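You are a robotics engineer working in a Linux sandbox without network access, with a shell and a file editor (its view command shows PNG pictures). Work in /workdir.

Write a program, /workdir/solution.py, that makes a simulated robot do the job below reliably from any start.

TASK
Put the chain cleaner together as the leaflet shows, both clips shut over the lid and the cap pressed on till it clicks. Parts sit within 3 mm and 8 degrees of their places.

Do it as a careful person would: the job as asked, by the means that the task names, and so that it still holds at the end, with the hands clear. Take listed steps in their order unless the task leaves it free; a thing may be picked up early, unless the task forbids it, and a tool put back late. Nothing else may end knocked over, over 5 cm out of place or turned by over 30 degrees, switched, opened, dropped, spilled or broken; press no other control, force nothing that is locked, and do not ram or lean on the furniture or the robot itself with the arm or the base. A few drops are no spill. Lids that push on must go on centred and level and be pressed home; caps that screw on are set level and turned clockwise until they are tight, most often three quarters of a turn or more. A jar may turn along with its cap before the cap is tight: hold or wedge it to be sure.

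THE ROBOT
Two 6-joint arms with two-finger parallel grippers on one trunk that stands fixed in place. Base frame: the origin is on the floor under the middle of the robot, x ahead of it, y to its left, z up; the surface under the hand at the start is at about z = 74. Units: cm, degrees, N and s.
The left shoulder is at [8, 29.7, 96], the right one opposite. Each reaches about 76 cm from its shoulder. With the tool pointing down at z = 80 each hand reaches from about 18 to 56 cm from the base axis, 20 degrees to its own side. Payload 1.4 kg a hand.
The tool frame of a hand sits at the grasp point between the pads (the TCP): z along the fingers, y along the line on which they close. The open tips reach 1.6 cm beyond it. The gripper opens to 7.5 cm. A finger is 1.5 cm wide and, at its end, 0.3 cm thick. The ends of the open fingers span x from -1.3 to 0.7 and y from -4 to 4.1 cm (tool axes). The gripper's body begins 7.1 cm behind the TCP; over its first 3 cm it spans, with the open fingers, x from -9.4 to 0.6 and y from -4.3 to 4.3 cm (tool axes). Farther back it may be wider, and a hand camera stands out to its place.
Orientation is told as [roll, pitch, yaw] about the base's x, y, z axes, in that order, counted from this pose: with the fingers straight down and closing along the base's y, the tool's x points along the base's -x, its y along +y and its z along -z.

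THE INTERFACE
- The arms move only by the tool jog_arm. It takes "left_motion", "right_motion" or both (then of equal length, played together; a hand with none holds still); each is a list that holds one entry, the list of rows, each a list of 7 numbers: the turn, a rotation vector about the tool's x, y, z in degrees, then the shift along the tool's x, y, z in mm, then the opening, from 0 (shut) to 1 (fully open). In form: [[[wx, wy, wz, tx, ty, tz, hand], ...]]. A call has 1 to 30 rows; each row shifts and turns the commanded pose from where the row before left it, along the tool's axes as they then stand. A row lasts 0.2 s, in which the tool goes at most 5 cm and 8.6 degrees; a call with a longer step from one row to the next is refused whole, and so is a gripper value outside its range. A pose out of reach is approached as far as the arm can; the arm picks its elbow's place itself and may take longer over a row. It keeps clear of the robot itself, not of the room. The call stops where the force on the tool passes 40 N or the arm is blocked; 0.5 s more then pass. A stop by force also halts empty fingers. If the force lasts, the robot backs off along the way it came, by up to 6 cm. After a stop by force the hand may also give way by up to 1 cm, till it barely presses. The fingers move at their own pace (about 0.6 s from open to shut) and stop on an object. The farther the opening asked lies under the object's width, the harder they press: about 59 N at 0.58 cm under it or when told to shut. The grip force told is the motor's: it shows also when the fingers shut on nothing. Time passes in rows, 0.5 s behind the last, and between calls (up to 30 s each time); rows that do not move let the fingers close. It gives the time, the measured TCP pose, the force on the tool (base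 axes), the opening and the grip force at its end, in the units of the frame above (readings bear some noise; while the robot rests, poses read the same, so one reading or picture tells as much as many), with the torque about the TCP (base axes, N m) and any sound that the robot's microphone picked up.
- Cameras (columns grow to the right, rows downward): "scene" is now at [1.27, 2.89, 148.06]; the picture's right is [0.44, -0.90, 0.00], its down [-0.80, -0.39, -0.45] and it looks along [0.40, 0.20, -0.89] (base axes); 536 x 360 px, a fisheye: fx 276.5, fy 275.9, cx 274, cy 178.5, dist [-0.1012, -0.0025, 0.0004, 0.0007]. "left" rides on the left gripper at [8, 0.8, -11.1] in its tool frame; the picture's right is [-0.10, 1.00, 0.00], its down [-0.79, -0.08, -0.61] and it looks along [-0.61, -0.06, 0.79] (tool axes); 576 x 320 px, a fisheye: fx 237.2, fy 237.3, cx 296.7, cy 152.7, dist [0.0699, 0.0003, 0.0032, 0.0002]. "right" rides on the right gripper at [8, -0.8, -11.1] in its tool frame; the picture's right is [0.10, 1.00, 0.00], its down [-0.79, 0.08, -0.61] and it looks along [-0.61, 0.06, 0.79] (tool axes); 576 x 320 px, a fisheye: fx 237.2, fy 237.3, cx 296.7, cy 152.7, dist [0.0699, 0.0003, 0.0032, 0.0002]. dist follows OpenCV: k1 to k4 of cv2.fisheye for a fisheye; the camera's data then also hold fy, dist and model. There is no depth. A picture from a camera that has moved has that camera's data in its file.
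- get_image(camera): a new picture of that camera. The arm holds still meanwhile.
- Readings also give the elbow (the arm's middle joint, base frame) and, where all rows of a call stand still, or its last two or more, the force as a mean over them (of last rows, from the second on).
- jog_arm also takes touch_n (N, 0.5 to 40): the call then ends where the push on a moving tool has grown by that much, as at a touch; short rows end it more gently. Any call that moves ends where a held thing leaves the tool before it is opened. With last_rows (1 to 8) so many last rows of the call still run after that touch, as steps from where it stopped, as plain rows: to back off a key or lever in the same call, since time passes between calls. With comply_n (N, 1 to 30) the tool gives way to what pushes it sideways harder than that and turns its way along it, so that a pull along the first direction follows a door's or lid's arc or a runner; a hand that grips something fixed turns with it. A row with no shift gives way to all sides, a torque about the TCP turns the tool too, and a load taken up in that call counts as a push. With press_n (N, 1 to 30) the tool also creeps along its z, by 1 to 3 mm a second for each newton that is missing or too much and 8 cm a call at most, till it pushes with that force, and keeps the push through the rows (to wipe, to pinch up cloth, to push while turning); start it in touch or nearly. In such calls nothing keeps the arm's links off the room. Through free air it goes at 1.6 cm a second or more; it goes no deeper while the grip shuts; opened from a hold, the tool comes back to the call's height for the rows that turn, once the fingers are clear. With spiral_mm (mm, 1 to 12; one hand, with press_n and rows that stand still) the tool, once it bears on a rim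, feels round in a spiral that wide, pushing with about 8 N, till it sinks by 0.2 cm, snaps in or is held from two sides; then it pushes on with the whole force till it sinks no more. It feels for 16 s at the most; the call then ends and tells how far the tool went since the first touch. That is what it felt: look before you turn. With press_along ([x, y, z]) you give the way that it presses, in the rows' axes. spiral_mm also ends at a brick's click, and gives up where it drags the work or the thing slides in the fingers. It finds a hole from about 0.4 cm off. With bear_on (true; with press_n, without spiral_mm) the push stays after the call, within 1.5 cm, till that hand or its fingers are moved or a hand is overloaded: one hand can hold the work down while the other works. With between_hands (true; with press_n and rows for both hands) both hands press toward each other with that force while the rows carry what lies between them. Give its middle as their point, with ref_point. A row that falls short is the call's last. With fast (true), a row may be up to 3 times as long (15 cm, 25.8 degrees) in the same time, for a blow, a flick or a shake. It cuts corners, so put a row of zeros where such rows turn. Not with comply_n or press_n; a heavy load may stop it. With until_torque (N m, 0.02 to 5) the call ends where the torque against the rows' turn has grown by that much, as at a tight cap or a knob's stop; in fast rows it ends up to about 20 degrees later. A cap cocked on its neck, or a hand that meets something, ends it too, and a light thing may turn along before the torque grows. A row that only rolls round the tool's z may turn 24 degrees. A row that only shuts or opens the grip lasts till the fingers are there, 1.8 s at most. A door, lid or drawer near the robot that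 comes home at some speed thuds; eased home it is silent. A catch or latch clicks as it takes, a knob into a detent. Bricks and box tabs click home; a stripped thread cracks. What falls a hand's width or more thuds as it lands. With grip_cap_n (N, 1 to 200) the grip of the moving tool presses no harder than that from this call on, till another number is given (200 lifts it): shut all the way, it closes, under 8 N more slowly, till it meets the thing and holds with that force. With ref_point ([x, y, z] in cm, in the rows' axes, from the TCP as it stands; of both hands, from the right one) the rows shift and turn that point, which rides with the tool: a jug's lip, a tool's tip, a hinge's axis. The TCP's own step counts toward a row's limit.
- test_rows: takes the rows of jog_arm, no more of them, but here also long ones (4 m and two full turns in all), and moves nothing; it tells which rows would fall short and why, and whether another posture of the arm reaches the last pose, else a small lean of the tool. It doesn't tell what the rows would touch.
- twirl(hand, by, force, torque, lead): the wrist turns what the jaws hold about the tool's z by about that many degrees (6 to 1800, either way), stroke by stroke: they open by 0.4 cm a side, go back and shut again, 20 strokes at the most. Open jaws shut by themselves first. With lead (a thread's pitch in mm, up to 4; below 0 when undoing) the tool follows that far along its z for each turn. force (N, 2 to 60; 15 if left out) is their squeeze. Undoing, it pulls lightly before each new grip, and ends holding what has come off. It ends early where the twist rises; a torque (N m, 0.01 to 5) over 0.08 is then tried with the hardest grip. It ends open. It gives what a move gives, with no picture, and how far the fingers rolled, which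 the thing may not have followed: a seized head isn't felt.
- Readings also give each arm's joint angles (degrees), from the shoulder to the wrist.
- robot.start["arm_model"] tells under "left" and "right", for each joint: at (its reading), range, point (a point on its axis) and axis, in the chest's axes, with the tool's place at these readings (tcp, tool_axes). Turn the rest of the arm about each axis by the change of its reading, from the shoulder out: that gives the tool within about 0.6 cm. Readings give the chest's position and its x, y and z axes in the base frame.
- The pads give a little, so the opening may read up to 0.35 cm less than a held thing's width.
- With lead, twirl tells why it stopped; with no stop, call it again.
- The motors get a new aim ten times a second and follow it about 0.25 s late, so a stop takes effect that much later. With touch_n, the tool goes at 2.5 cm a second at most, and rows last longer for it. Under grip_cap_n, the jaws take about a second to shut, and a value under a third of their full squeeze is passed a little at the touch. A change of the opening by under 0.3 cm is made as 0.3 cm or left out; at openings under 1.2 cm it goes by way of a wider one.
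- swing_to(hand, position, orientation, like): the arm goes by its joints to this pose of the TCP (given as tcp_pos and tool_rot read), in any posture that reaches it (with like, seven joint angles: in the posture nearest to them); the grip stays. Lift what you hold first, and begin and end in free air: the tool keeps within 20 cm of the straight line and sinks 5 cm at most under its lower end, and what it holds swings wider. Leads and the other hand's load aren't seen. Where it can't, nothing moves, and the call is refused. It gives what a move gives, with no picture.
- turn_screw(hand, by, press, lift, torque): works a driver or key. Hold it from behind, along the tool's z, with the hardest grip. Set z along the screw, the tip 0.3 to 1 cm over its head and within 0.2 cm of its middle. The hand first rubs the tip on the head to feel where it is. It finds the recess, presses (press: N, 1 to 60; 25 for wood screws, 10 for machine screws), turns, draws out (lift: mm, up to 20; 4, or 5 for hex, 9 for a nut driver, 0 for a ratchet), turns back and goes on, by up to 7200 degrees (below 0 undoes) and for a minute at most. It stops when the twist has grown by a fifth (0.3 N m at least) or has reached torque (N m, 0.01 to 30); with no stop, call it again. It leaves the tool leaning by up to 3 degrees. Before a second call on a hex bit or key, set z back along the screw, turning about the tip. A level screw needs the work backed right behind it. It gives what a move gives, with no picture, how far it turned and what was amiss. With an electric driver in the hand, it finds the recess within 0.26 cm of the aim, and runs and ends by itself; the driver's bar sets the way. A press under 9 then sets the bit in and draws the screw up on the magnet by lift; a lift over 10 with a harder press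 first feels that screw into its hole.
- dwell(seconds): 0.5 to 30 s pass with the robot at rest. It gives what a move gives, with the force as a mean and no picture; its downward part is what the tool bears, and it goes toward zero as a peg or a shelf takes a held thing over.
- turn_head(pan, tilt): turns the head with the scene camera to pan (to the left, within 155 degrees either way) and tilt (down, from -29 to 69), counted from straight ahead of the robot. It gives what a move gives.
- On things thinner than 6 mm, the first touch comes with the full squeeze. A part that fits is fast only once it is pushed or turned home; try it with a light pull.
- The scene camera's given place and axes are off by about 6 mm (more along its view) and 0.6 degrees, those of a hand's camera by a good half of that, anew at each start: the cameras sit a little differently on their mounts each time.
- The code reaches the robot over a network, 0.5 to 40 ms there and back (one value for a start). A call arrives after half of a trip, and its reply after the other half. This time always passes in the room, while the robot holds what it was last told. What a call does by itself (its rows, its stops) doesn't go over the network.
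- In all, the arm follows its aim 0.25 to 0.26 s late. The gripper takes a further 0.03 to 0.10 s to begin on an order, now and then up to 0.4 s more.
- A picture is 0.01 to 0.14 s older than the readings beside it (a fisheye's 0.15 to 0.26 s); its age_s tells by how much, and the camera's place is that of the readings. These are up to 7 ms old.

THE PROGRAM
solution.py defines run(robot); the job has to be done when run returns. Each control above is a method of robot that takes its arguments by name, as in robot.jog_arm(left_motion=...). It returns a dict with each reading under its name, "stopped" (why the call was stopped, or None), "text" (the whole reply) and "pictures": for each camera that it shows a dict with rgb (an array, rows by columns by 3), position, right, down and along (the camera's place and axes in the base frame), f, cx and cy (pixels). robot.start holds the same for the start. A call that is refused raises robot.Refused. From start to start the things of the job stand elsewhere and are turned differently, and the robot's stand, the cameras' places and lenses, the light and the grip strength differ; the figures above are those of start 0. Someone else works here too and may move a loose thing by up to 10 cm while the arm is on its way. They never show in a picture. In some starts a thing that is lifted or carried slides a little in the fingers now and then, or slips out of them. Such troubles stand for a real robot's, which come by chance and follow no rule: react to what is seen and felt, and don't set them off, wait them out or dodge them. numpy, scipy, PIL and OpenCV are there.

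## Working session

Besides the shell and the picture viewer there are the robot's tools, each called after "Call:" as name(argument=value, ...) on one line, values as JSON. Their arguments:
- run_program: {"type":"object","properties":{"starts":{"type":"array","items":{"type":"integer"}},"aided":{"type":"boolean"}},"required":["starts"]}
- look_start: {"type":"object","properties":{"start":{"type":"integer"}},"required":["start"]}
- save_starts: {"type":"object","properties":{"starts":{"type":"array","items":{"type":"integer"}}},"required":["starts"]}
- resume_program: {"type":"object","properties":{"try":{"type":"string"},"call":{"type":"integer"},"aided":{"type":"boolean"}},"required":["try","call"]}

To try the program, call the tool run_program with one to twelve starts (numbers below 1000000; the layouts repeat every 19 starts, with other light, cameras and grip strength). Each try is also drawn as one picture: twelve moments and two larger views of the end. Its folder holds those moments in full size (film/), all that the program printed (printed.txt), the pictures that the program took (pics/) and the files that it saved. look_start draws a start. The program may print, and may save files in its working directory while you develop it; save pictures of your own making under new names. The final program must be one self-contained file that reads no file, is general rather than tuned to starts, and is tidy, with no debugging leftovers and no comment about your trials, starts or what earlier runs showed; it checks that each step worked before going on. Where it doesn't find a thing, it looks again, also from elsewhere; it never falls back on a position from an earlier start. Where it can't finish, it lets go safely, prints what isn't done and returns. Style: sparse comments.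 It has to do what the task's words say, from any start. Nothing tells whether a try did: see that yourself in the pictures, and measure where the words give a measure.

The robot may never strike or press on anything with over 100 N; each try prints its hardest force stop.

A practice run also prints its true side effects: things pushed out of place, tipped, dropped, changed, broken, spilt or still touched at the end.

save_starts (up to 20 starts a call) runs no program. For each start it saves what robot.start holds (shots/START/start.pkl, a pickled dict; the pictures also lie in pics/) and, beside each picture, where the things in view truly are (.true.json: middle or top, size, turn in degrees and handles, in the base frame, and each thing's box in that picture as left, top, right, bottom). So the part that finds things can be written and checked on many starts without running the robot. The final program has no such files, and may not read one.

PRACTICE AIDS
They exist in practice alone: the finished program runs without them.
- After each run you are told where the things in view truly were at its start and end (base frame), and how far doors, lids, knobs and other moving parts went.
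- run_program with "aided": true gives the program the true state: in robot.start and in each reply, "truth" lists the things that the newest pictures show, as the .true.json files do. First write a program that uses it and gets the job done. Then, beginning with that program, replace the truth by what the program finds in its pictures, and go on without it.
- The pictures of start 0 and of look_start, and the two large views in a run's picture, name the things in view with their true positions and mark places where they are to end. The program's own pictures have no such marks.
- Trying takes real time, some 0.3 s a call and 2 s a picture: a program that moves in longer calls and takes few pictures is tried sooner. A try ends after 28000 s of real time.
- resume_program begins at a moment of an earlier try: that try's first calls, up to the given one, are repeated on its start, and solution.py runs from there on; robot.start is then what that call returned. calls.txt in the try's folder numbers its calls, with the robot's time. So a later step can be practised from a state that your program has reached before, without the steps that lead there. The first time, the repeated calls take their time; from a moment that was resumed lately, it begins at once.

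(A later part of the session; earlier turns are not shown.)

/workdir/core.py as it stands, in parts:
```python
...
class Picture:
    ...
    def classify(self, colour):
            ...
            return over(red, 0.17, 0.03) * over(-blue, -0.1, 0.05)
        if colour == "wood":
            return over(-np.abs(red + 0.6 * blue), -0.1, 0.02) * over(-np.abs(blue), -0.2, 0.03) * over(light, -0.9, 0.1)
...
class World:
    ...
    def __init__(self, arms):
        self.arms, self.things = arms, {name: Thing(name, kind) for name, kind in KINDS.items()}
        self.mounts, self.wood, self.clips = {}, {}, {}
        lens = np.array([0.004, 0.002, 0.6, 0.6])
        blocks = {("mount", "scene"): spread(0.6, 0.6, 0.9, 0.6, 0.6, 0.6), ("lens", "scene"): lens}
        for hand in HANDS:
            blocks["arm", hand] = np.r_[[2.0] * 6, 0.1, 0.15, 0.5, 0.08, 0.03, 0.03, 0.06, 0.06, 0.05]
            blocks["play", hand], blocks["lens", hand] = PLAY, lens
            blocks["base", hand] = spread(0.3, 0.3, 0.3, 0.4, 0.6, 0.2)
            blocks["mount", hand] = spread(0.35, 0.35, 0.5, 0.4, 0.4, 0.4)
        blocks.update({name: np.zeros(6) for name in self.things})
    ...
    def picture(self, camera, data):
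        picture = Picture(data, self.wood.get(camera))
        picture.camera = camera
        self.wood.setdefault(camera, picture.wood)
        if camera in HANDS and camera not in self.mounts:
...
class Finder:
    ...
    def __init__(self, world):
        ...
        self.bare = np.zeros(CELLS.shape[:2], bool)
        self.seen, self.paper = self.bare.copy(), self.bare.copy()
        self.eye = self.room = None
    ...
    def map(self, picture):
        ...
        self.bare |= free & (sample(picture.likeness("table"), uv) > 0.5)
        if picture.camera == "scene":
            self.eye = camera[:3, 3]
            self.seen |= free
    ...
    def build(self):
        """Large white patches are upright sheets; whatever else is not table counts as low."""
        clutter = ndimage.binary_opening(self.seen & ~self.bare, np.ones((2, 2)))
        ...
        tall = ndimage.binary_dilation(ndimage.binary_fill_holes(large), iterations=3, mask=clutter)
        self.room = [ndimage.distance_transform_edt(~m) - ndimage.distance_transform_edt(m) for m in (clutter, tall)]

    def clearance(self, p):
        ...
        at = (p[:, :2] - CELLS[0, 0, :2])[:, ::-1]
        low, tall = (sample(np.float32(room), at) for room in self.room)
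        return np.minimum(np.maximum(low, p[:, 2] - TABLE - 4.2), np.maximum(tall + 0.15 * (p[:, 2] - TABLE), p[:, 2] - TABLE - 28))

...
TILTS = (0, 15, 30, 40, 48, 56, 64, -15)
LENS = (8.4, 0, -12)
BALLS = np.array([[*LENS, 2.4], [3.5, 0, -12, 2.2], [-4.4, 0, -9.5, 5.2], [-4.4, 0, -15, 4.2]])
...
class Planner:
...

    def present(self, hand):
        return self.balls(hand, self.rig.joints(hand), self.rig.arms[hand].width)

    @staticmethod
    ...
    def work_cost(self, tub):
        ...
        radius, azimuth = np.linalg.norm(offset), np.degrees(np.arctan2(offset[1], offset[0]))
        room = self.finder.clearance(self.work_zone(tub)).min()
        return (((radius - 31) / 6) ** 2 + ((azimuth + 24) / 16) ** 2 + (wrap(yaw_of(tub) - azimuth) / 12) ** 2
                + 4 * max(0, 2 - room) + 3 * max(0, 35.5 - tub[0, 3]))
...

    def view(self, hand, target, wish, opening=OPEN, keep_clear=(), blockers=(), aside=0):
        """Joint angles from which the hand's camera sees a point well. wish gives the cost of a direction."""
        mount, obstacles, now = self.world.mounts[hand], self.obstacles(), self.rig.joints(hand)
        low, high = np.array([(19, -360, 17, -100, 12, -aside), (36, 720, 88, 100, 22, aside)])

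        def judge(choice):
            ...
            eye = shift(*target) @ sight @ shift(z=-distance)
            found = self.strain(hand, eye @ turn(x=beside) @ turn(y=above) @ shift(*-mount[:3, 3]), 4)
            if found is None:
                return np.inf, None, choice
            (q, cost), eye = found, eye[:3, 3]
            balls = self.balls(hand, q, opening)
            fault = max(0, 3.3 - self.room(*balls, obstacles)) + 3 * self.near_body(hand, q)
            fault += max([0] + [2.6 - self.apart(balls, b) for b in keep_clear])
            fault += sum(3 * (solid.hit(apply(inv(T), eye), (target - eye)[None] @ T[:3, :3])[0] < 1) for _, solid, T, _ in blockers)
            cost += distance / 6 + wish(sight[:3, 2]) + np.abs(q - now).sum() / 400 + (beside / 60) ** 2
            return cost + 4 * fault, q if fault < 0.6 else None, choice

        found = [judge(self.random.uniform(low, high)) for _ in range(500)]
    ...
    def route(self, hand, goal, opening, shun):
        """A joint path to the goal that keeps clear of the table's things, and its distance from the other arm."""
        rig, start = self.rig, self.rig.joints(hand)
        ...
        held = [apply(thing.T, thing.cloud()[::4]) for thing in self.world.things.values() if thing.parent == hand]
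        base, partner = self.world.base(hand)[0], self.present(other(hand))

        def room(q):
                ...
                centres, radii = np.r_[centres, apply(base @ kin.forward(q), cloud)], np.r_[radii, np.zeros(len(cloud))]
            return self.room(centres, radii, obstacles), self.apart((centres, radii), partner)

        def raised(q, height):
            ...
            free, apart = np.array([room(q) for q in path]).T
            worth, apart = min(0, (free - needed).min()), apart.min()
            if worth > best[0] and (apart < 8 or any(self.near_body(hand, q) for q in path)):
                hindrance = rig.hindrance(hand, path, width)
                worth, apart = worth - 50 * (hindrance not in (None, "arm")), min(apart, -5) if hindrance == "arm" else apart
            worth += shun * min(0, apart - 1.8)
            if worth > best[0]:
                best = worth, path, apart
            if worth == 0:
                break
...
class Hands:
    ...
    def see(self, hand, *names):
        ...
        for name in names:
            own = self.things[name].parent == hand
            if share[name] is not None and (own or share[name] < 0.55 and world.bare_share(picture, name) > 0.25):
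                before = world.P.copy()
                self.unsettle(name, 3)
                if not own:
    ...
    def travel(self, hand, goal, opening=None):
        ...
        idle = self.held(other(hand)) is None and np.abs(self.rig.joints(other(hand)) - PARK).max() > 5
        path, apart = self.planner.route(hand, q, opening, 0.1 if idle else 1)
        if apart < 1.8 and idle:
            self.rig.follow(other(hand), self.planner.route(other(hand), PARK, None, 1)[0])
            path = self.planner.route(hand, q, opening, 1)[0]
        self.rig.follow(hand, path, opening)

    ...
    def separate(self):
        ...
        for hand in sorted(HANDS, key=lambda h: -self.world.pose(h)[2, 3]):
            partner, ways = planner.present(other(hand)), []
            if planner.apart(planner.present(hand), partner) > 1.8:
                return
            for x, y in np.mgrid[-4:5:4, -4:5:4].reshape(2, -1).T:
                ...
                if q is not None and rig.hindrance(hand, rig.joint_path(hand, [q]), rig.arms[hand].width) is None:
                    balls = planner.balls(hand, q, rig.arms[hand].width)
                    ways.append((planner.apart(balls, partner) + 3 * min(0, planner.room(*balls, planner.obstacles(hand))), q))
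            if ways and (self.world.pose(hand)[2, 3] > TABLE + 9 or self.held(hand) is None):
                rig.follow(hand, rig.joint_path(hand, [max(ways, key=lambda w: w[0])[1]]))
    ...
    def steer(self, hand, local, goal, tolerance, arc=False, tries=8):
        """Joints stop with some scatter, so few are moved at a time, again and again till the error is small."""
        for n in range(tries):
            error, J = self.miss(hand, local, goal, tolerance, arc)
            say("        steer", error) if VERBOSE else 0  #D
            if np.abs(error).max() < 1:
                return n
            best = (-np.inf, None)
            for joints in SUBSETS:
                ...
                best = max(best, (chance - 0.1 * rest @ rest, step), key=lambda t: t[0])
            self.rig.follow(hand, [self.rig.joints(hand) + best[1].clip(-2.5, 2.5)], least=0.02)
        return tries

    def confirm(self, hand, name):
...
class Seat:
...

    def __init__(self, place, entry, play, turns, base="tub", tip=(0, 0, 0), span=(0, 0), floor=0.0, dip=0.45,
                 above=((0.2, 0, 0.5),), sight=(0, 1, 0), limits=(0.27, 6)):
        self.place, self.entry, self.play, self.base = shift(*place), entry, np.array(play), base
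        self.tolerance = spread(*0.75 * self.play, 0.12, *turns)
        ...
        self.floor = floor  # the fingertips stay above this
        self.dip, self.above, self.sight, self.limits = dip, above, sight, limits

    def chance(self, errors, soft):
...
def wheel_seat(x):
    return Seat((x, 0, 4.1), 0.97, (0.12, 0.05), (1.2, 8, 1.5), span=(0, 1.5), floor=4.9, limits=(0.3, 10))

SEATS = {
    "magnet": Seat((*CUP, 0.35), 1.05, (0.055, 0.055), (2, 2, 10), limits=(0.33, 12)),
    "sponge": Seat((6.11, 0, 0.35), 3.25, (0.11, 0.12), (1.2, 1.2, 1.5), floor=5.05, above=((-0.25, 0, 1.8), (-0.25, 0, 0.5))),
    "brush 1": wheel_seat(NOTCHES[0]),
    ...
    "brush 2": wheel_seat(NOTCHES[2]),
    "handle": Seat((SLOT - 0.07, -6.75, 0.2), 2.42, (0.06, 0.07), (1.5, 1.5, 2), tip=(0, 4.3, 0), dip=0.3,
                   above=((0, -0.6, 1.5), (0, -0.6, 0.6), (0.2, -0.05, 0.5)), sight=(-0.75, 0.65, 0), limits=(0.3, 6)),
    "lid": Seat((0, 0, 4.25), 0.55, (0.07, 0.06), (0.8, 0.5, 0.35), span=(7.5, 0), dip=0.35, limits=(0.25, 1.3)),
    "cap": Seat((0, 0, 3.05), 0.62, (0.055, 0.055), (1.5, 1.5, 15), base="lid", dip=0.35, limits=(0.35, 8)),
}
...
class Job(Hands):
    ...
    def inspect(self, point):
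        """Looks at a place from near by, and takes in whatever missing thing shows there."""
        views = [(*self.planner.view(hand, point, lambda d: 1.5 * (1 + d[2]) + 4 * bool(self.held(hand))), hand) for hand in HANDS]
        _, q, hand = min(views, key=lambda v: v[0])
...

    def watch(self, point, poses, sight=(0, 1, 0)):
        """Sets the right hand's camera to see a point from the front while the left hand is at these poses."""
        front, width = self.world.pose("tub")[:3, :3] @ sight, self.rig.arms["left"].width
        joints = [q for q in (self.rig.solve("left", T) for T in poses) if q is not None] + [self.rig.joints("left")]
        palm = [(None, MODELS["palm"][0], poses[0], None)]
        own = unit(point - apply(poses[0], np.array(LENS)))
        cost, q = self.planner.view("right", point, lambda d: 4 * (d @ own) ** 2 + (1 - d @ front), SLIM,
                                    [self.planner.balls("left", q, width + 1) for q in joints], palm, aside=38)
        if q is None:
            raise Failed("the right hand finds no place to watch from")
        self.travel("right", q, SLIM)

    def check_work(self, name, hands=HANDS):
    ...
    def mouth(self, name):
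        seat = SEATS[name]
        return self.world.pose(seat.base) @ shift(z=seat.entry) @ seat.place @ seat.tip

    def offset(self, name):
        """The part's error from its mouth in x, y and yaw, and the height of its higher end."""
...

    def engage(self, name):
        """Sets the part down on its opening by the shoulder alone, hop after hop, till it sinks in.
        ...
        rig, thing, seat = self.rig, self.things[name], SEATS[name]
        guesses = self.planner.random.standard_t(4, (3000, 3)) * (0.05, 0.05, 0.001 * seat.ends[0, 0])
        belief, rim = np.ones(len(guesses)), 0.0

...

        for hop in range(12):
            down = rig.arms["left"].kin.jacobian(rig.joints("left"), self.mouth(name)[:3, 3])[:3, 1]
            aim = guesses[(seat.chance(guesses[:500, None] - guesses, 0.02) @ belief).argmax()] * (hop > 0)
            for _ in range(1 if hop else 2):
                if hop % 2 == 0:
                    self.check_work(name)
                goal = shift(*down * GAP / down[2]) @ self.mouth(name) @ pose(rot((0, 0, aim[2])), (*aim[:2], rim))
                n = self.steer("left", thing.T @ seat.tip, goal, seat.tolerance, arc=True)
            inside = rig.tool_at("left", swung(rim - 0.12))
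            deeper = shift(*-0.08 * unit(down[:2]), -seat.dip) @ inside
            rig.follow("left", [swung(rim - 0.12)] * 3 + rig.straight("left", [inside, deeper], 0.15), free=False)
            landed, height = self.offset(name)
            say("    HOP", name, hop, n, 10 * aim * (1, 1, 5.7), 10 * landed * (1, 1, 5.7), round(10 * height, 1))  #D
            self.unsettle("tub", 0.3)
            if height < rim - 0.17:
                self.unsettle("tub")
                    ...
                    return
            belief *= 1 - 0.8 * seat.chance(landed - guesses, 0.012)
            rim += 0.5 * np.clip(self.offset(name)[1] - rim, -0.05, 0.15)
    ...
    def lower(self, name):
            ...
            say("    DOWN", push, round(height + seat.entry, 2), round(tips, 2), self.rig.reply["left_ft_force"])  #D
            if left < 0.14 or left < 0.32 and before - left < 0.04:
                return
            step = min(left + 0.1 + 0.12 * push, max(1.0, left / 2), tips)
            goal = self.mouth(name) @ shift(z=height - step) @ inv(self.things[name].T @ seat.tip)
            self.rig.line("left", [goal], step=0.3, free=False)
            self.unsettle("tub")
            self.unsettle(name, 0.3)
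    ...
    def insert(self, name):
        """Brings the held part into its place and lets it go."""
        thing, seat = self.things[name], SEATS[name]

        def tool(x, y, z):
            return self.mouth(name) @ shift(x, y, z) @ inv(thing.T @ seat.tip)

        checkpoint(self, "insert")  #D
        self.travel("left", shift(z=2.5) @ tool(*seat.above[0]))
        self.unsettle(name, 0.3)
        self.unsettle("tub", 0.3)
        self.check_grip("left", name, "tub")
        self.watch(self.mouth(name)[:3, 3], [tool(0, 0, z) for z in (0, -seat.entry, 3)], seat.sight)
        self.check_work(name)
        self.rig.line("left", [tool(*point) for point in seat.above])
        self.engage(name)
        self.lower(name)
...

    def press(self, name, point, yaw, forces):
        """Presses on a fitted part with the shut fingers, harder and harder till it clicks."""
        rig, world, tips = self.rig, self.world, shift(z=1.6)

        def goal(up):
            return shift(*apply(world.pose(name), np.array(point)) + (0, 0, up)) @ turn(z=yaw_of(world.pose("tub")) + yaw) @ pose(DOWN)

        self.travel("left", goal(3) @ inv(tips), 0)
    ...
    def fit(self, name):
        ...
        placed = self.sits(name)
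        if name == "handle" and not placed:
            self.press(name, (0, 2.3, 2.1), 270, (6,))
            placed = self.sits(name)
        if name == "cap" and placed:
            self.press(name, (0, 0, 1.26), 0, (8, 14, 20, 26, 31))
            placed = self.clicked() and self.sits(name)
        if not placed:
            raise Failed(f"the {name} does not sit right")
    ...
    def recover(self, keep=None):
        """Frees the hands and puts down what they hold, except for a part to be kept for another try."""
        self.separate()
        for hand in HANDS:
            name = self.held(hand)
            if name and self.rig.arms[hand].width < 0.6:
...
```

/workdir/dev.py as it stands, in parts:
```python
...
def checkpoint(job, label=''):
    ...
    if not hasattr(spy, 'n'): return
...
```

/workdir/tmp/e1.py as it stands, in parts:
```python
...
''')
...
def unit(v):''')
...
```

```bash
cd /workdir && export OMP_NUM_THREADS=1 OPENBLAS_NUM_THREADS=1; python3 - <<'E'
from ed import sub
sub('d_picture.py','''        if colour == "wood":''','''        if colour == "paint":
            return np.maximum(over(cool, 0.62, 0.03) * over(-light, 0.2, 0.03), over(red, 0.45, 0.03))
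        if colour == "wood":''')
sub('g_world.py','''self.mounts, self.wood, self.clips = {}, {}, {}''','''self.mounts, self.wood, self.latest, self.clips = {}, {}, {}, {}''',
'''        picture.camera = camera
''','''        picture.camera, self.latest[camera] = camera, picture
''')
sub('/workdir/dev.py',"('arms', 'things', 'slot', 'found')","('arms', 'things', 'slot', 'found', 'latest')")
sub('i_find.py','''self.seen, self.paper = self.bare.copy(), self.bare.copy()''','''self.seen, self.paper, self.paint = (self.bare.copy() for _ in range(3))''',
'''        if picture.camera == "scene":
            self.eye''','''        self.paint |= free & (sample(picture.likeness("paint"), uv) > 0.5)
        if picture.camera == "scene":
            self.eye''',
'''"""Large white patches are upright sheets; whatever else is not table counts as low."""''','''"""Large white patches are upright sheets, painted ones may be stands; the other clutter counts as low."""''',
'''        self.room = [ndimage.distance_transform_edt(~m) - ndimage.distance_transform_edt(m) for m in (clutter, tall)]''',
'''        stands = ndimage.binary_dilation(ndimage.binary_opening(self.paint & clutter, np.ones((2, 2))), iterations=2)
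        self.room = [ndimage.distance_transform_edt(~m) - ndimage.distance_transform_edt(m) if m.any() else np.full(m.shape, 99)
                     for m in (clutter, stands, tall)]''',
'''        low, tall = (sample(np.float32(room), at) for room in self.room)
        return np.minimum(np.maximum(low, p[:, 2] - TABLE - 4.2), np.maximum(tall + 0.15 * (p[:, 2] - TABLE), p[:, 2] - TABLE - 28))''',
'''        low, stands, tall = (sample(np.float32(room), at) for room in self.room)
        z = p[:, 2] - TABLE
        return np.min([np.maximum(low, z - 4.2), np.maximum(stands, z - 17), np.maximum(tall + 0.15 * z, z - 28)], 0)''')
sub('j_plan.py','''LENS = (8.4''','''APART = 3.0
LENS = (8.4''',
'''    def present(self, hand):
        return self.balls(hand, self.rig.joints(hand), self.rig.arms[hand].width)
''','''    def claim(self, hand, q=None, width=None):
        """The spheres where the robot reckons them, with the room that it keeps around its links."""
        arm = self.rig.arms[hand]
        read = arm.q if q is None else q - self.world.joint_error(hand, q, np.zeros(6))
        centres, radii = self.balls(hand, read, arm.width if width is None else width)
        return apply(inv(self.world.base(hand)[0]), centres), radii + (np.arange(len(radii)) >= 14)
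''',
'''        room = self.finder.clearance(self.work_zone(tub)).min()
''','''        room = self.finder.clearance(np.r_[self.work_zone(tub), apply(tub, box(9, 11, -2, 2, 6.5, 6.5))]).min()
''',
'''    def view(self, hand, target, wish, opening=OPEN, keep_clear=(), blockers=(), aside=0):
        """Joint angles from which the hand's camera sees a point well. wish gives the cost of a direction."""
        mount, obstacles, now = self.world.mounts[hand], self.obstacles(), self.rig.joints(hand)
''','''    def view(self, hand, points, wish, opening=OPEN, keep_clear=(), blockers=(), aside=0):
        """Joint angles from which the hand's camera sees some points well. wish gives the cost of a direction."""
        mount, obstacles, now = self.world.mounts[hand], self.obstacles(), self.rig.joints(hand)
        target, picture = points.mean(0), self.world.latest[hand]
''',
'''            found = self.strain(hand, eye @ turn(x=beside) @ turn(y=above) @ shift(*-mount[:3, 3]), 4)
''','''            tool = eye @ turn(x=beside) @ turn(y=above) @ shift(*-mount[:3, 3])
            found = self.strain(hand, tool, 4)
''',
'''            balls = self.balls(hand, q, opening)
            fault = max(0, 3.3 - self.room(*balls, obstacles)) + 3 * self.near_body(hand, q)
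            fault += max([0] + [2.6 - self.apart(balls, b) for b in keep_clear])
''','''            claim = self.claim(hand, q, opening)
            fault = max(0, 3.3 - self.room(*self.balls(hand, q, opening), obstacles)) + 3 * self.near_body(hand, q)
            fault += max([0] + [APART + 0.6 - self.apart(claim, b) for b in keep_clear])
''',
'''(beside / 60) ** 2
''','''(beside / 60) ** 2
            cost += 4 * np.mean(~picture.shows(picture.project(apply(inv(tool @ mount), points)), 10))
''',
'''"""A joint path to the goal that keeps clear of the table's things, and its distance from the other arm."""''',
'''"""A joint path to the goal that keeps clear of the table's things, its distance from the other arm,
        and what would still hinder it."""''',
'''self.present(other(hand))
''','''self.claim(other(hand))
''',
'''            return self.room(centres, radii, obstacles), self.apart((centres, radii), partner)
''','''            return self.room(centres, radii, obstacles), min(self.apart(b, partner) for b in ((centres, radii), self.claim(hand, q, width)))
''',
'''            worth, apart = min(0, (free - needed).min()), apart.min()
            if worth > best[0] and (apart < 8 or any(self.near_body(hand, q) for q in path)):
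                hindrance = rig.hindrance(hand, path, width)
                worth, apart = worth - 50 * (hindrance not in (None, "arm")), min(apart, -5) if hindrance == "arm" else apart
            worth += shun * min(0, apart - 1.8)
            if worth > best[0]:
                best = worth, path, apart
''','''            worth, apart, hindrance = min(0, (free - needed).min()), apart.min(), None
            if worth > best[0] and (apart < 8 or any(self.near_body(hand, q) for q in path)):
                hindrance = rig.hindrance(hand, path, width)
                worth, apart = worth - 50 * (hindrance not in (None, "arm")), min(apart, -8) if hindrance == "arm" else apart
            worth += shun * min(0, apart - APART)
            if worth > best[0]:
                best = worth, path, apart, hindrance
''')
sub('k_hands.py','''            own = self.things[name].parent == hand
            if share[name] is not None and (own or share[name] < 0.55 and world.bare_share(picture, name) > 0.25):
''','''            own = self.things[name].parent == hand
            limit = 0.55 if not own else 0.45 if name == "magnet" else 0.9
            if share[name] is not None and share[name] < limit and (own or world.bare_share(picture, name) > 0.25):
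''',
'''        path, apart = self.planner.route(hand, q, opening, 0.1 if idle else 1)
        if apart < 1.8 and idle:
            self.rig.follow(other(hand), self.planner.route(other(hand), PARK, None, 1)[0])
            path = self.planner.route(hand, q, opening, 1)[0]
''','''        path, apart, hindrance = self.planner.route(hand, q, opening, 0.1 if idle else 1)
        if apart < APART and idle:
            self.park(other(hand))
            path, _, hindrance = self.planner.route(hand, q, opening, 1)
        if hindrance == "arm":
            raise Failed("the other arm is in the way")
''',
'''            partner, ways = planner.present(other(hand)), []
            if planner.apart(planner.present(hand), partner) > 1.8:
''','''            partner, ways = planner.claim(other(hand)), []
            if planner.apart(planner.claim(hand), partner) > APART:
''',
'''                    balls = planner.balls(hand, q, rig.arms[hand].width)
                    ways.append((planner.apart(balls, partner) + 3 * min(0, planner.room(*balls, planner.obstacles(hand))), q))
''','''                    room = planner.room(*planner.balls(hand, q, rig.arms[hand].width), planner.obstacles(hand))
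                    ways.append((planner.apart(planner.claim(hand, q), partner) + 3 * min(0, room), q))
''',
'''        for n in range(tries):
            error, J = self.miss(hand, local, goal, tolerance, arc)
            say("        steer", error) if VERBOSE else 0  #D
            if np.abs(error).max() < 1:
                return n
''','''        for n in range(tries):
            error, J = self.miss(hand, local, goal, tolerance, arc)
            self.steered = n  #D
            if np.abs(error).max() < 1:
                return
''','''least=0.02)
        return tries
''','''least=0.02)
''')
sub('m_job.py',
'''    def __init__(self, place, entry, play, turns, base="tub", tip=(0, 0, 0), span=(0, 0), floor=0.0, dip=0.45,
                 above=((0.2, 0, 0.5),), sight=(0, 1, 0), limits=(0.27, 6)):
''','''    def __init__(self, place, entry, play, turns, top, base="tub", tip=(0, 0, 0), span=(0, 0), floor=0.0, dip=0.45,
                 above=((0.2, 0, 0.5),), lead=(0, 0), sight=(0, 1, 0), limits=(0.27, 6)):
''',
'''        self.dip, self.above, self.sight, self.limits = dip, above, sight, limits
''','''        self.top = top  # where to press on the part
        self.above = above  # the way down to the opening
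        self.lead = np.array([*lead, 0])  # where to aim first
        self.dip, self.sight, self.limits = dip, sight, limits
''',
'''(1.2, 8, 1.5), span''','''(1.2, 8, 1.5), (0, 0, 1.6), span''',
'''(2, 2, 10), limits=(0.33, 12)),''','''(2, 2, 10), (0, 0, 2.2),
                   above=((0, -0.6, 2), (0, -0.5, 0.6), (0.2, 0, 0.5)), limits=(0.33, 12)),''',
'''(1.2, 1.2, 1.5), floor=5.05, above''','''(1.2, 1.2, 1.5), (0, 0, 5.35), floor=5.05,
                   above''',
'''Seat((SLOT - 0.07, -6.75, 0.2), 2.42, (0.06, 0.07), (1.5, 1.5, 2), tip=(0, 4.3, 0), dip=0.3,
                   above=((0, -0.6, 1.5), (0, -0.6, 0.6), (0.2, -0.05, 0.5)), sight''',
'''Seat((SLOT - 0.04, -6.72, 0.2), 2.42, (0.05, 0.06), (1.5, 1.5, 2), (0, 2.3, 2.1), tip=(0, 4.3, 0), dip=0.3,
                   above=((0, -0.6, 1.5), (0, -0.6, 0.6), (0.2, -0.05, 0.5)), lead=(0.04, 0.05), sight''',
'''(0.8, 0.5, 0.35), span=(7.5, 0), dip=0.35, limits=(0.25, 1.3)),''','''(0.8, 0.5, 0.35), (-1.5, 0, 2.8), span=(7.5, 0), dip=0.35,
                above=((3.5, 0, 1.4), (0.2, 0, 1.4), (0.2, 0, 0.5)), limits=(0.25, 1.3)),''',
'''(1.5, 1.5, 15), base="lid"''','''(1.5, 1.5, 15), (0, 0, 1.26), base="lid"''',
'''self.planner.view(hand, point, lambda''','''self.planner.view(hand, point[None], lambda''',
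'''    def watch(self, point, poses, sight=(0, 1, 0)):
        """Sets the right hand's camera to see a point from the front while the left hand is at these poses."""
        front, width = self.world.pose("tub")[:3, :3] @ sight, self.rig.arms["left"].width
        joints = [q for q in (self.rig.solve("left", T) for T in poses) if q is not None] + [self.rig.joints("left")]
        palm = [(None, MODELS["palm"][0], poses[0], None)]
        own = unit(point - apply(poses[0], np.array(LENS)))
        cost, q = self.planner.view("right", point, lambda d: 4 * (d @ own) ** 2 + (1 - d @ front), SLIM,
                                    [self.planner.balls("left", q, width + 1) for q in joints], palm, aside=38)
        if q is None:
            raise Failed("the right hand finds no place to watch from")
        self.travel("right", q, SLIM)
''','''    def holding(self, name, x, y, z):
        """The left hand's pose that has the part so far from its mouth."""
        return self.mouth(name) @ shift(x, y, z) @ inv(self.things[name].T @ SEATS[name].tip)

    def watch(self, name):
        """Sets the right hand's camera to see a part's place from the front, out of the left hand's way."""
        seat, planner, width = SEATS[name], self.planner, self.rig.arms["left"].width + 1
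        poses = [self.holding(name, *at) for at in ((0, 0, 0), (0, 0, -seat.entry), (0, 0, 3.5), seat.above[0])]
        joints = [q for q in (self.rig.solve("left", T) for T in poses) if q is not None] + [self.rig.joints("left")]
        claims, palm = [planner.claim("left", q, width) for q in joints], [(None, MODELS["palm"][0], poses[0], None)]
        length = 1 + seat.ends[0, 0]
        points = apply(self.mouth(name), box(-length, length, -0.3 * length, 0.3 * length, -2, 2))
        front, own = self.world.pose("tub")[:3, :3] @ seat.sight, unit(points.mean(0) - apply(poses[0], np.array(LENS)))
        for extra in (0, 1.5, 3.5):
            _, q = planner.view("right", points, lambda d: 4 * (d @ own) ** 2 + (1 - d @ front), SLIM,
                                [(centres, radii + extra) for centres, radii in claims], palm, aside=38)
            if q is not None:
                self.travel("right", q, SLIM)
                if self.rig.hindrance("left", joints, width) != "arm":
                    return self.unsettle_arm("right")
        raise Failed("the right hand finds no place to watch from")
''',
'''    def engage(self, name):''','''    def approach(self, name):
        above = SEATS[name].above
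        for points in (above[:1], above[1:]):
            if points:
                self.check_work(name)
                self.rig.line("left", [self.holding(name, *point) for point in points])

    def start_afresh(self, name):
        """Goes back up, and doubts what the pictures have told so far."""
        self.rig.line("left", [self.holding(name, *point) for point in SEATS[name].above[::-1]])
        for moved in (name, "tub"):
            self.unsettle(moved)
        for hand in HANDS:
            self.unsettle_arm(hand)

    def engage(self, name):''',
'''(0.05, 0.05, 0.001 * seat.ends[0, 0])
''','''(0.05, 0.05, 0.001 * seat.ends[0, 0]) + seat.lead
''',
'''        for hop in range(12):
            down = rig.arms["left"].kin.jacobian(rig.joints("left"), self.mouth(name)[:3, 3])[:3, 1]
            aim = guesses[(seat.chance(guesses[:500, None] - guesses, 0.02) @ belief).argmax()] * (hop > 0)
            for _ in range(1 if hop else 2):
''','''        for hop in range(24):
            if hop % 8 == 0:
                if hop:
                    self.start_afresh(name)
                self.approach(name)
                belief, rim = belief ** 0.6, 0.0
            down = rig.arms["left"].kin.jacobian(rig.joints("left"), self.mouth(name)[:3, 3])[:3, 1]
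            aim = guesses[(seat.chance(guesses[:500, None] - guesses, 0.02) @ belief).argmax()] if hop else seat.lead
            for _ in range(1 if hop % 8 else 2):
''',
'''                n = self.steer("left", thing.T @ seat.tip, goal, seat.tolerance, arc=True)
''','''                self.steer("left", thing.T @ seat.tip, goal, seat.tolerance, arc=True)
                if self.offset(name)[1] > rim + GAP + 0.9:
                    raise Failed(f"something is in the way of the {name}")
''',
'''say("    HOP", name, hop, n,''','''say("    HOP", name, hop, self.steered,''',
'''            self.unsettle("tub", 0.3)
            if height < rim''','''            self.unsettle("tub", 0.15)
            if height < rim''',
'''            belief *= 1 - 0.8''','''            landed[:2] -= (down @ self.mouth(name)[:3, :2]) / down[2] * min(0, height - rim)
            belief *= 1 - 0.8''',
'''            if left < 0.14 or left < 0.32 and before - left < 0.04:
''','''            if left < 0.14 or left < (0.32 if push < 4 else max(0.4, seat.entry / 2)) and before - left < 0.04:
''',
'''            goal = self.mouth(name) @ shift(z=height - step) @ inv(self.things[name].T @ seat.tip)
            self.rig.line("left", [goal], step=0.3, free=False)
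''','''            self.rig.line("left", [self.holding(name, 0, 0, height - step)], step=0.3, free=False)
''',
'''        thing, seat = self.things[name], SEATS[name]

        def tool(x, y, z):
            return self.mouth(name) @ shift(x, y, z) @ inv(thing.T @ seat.tip)

        checkpoint(self, "insert")  #D
        self.travel("left", shift(z=2.5) @ tool(*seat.above[0]))
''','''        seat = SEATS[name]
        checkpoint(self, "insert")  #D
        self.travel("left", shift(z=2.5) @ self.holding(name, *seat.above[0]))
''',
'''        self.watch(self.mouth(name)[:3, 3], [tool(0, 0, z) for z in (0, -seat.entry, 3)], seat.sight)
        self.check_work(name)
        self.rig.line("left", [tool(*point) for point in seat.above])
''','''        self.watch(name)
''',
'''    def press(self, name, point, yaw, forces):''','''    def press(self, name, forces):''',
'''        rig, world, tips = self.rig, self.world, shift(z=1.6)

        def goal(up):
            return shift(*apply(world.pose(name), np.array(point)) + (0, 0, up)) @ turn(z=yaw_of(world.pose("tub")) + yaw) @ pose(DOWN)
''','''        rig, world, tips, yaw = self.rig, self.world, shift(z=1.6), GRIPS[KINDS[name]][0][3][0]

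        def goal(up):
            point = apply(world.pose(name), np.array(SEATS[name].top))
            return shift(*point + (0, 0, up)) @ turn(z=yaw_of(world.pose("tub")) + yaw) @ pose(DOWN)
''',
'''        if name == "handle" and not placed:
            self.press(name, (0, 2.3, 2.1), 270, (6,))
            placed = self.sits(name)
        if name == "cap" and placed:
            self.press(name, (0, 0, 1.26), 0, (8, 14, 20, 26, 31))
            placed = self.clicked() and self.sits(name)
''','''        if name == "cap":
            if placed:
                self.press(name, (8, 14, 20, 26, 31))
                placed = self.clicked() and self.sits(name)
        elif not placed:
            self.press(name, (6,))
            placed = self.sits(name)
''',
'''        self.separate()
        for hand in HANDS:
''','''        for hand in HANDS:
            self.rig.reset_command(hand)
        self.separate()
        for hand in HANDS:
''')
E
./build.sh; grep -n "present(\|VERBOSE" core.py; python3 -m pyflakes core.py 2>&1 | grep -v "say\|checkpoint\|report" | head
```

```text
python3.13: No module named pyflakes
```

```bash
cd /workdir && python3 - <<'E'
from ed import sub
sub('m_job.py','''        elif not placed:
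''','''        elif not placed and np.linalg.norm((self.things[name].T - SEATS[name].place)[:2, 3]) < 0.5:
''')
E
./build.sh; export OMP_NUM_THREADS=1 OPENBLAS_NUM_THREADS=1; cat > t33.py <<'E'
from rep import *
# dry check of watch/view and the clutter map on a logged state
n=9; L=pickle.load(open(f'runs/028_start{n}/log.pkl','rb')); CK=pickle.load(open(f'runs/028_start{n}/check.pkl','rb'))
for win in windows('028',n):
    _,job=play('028',n,L,CK,win,most=4); c=pickle.loads(CK[win[2]]); vars(job.finder).update(c['finder']); job.finder.build()
    job.rig.hindrance=lambda *a:None; job.travel=lambda h,q,o: print(win[0],np.round(q),OUT[-1][-75:].replace('\n',''),OUT[-1][20:35]); t=time.time()
    job.watch(win[0])
E
python3 t33.py
```

```text
magnet [ 19.  38. 102.  27.  64.  17.] ,  26.8,  63.8,  17.3]), array([ 28.4,  73.2,  27. , -66.4,  17.9,  30.3])) 64(5.5158684573
sponge [ 47.  25. 125.  -9.  57. -54.] ,  -9.4,  57.3, -54.4]), array([ 20.4,  72. ,  17. ,  28. ,  14.5, -25.9])) 64(4.3773467382
brush 1 [ 33.  30. 125. -16.  54.  42.] , -16.5,  53.8,  41.9]), array([ 25.1,  72.9,  18. , -69.6,  12.7,  16.6])) 64(4.9795719866
paddle [ 57.  19. 130. -18.  66. -36.] , -18.4,  66.2, -35.9]), array([ 20.7,  71.2,  17. ,  22.1,  14.2, -19.9])) 64(4.1561320669
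brush 2 [ 49.  23. 129.  -9.  64. -69.] ,  -9.1,  64.5, -69.3]), array([ 21.1,  84.5,  17. ,  38.1,  21.6, -19.9])) 64(4.6125797696
handle [ 32.  40. 100.  13.  59.   5.] ,  13.3,  59.2,   5.2]), array([ 24.7, 454.2,  18.9, -52.3,  13.7,  29.9])) 64(4.7858162083
lid [ 55.  14. 136. -27.  70. -10.] , -26.9,  69.8, -10.2]), array([ 24.1,  58.6,  17. ,   4.5,  13.1, -18.5])) 64(5.1977767104
cap [ 57.  23. 126.  -7.  73. -75.] ,  -7.5,  73.1, -74.7]), array([ 19.1,  86. ,  17.8,  48.9,  22. , -22.9])) 64(4.3710276557
```

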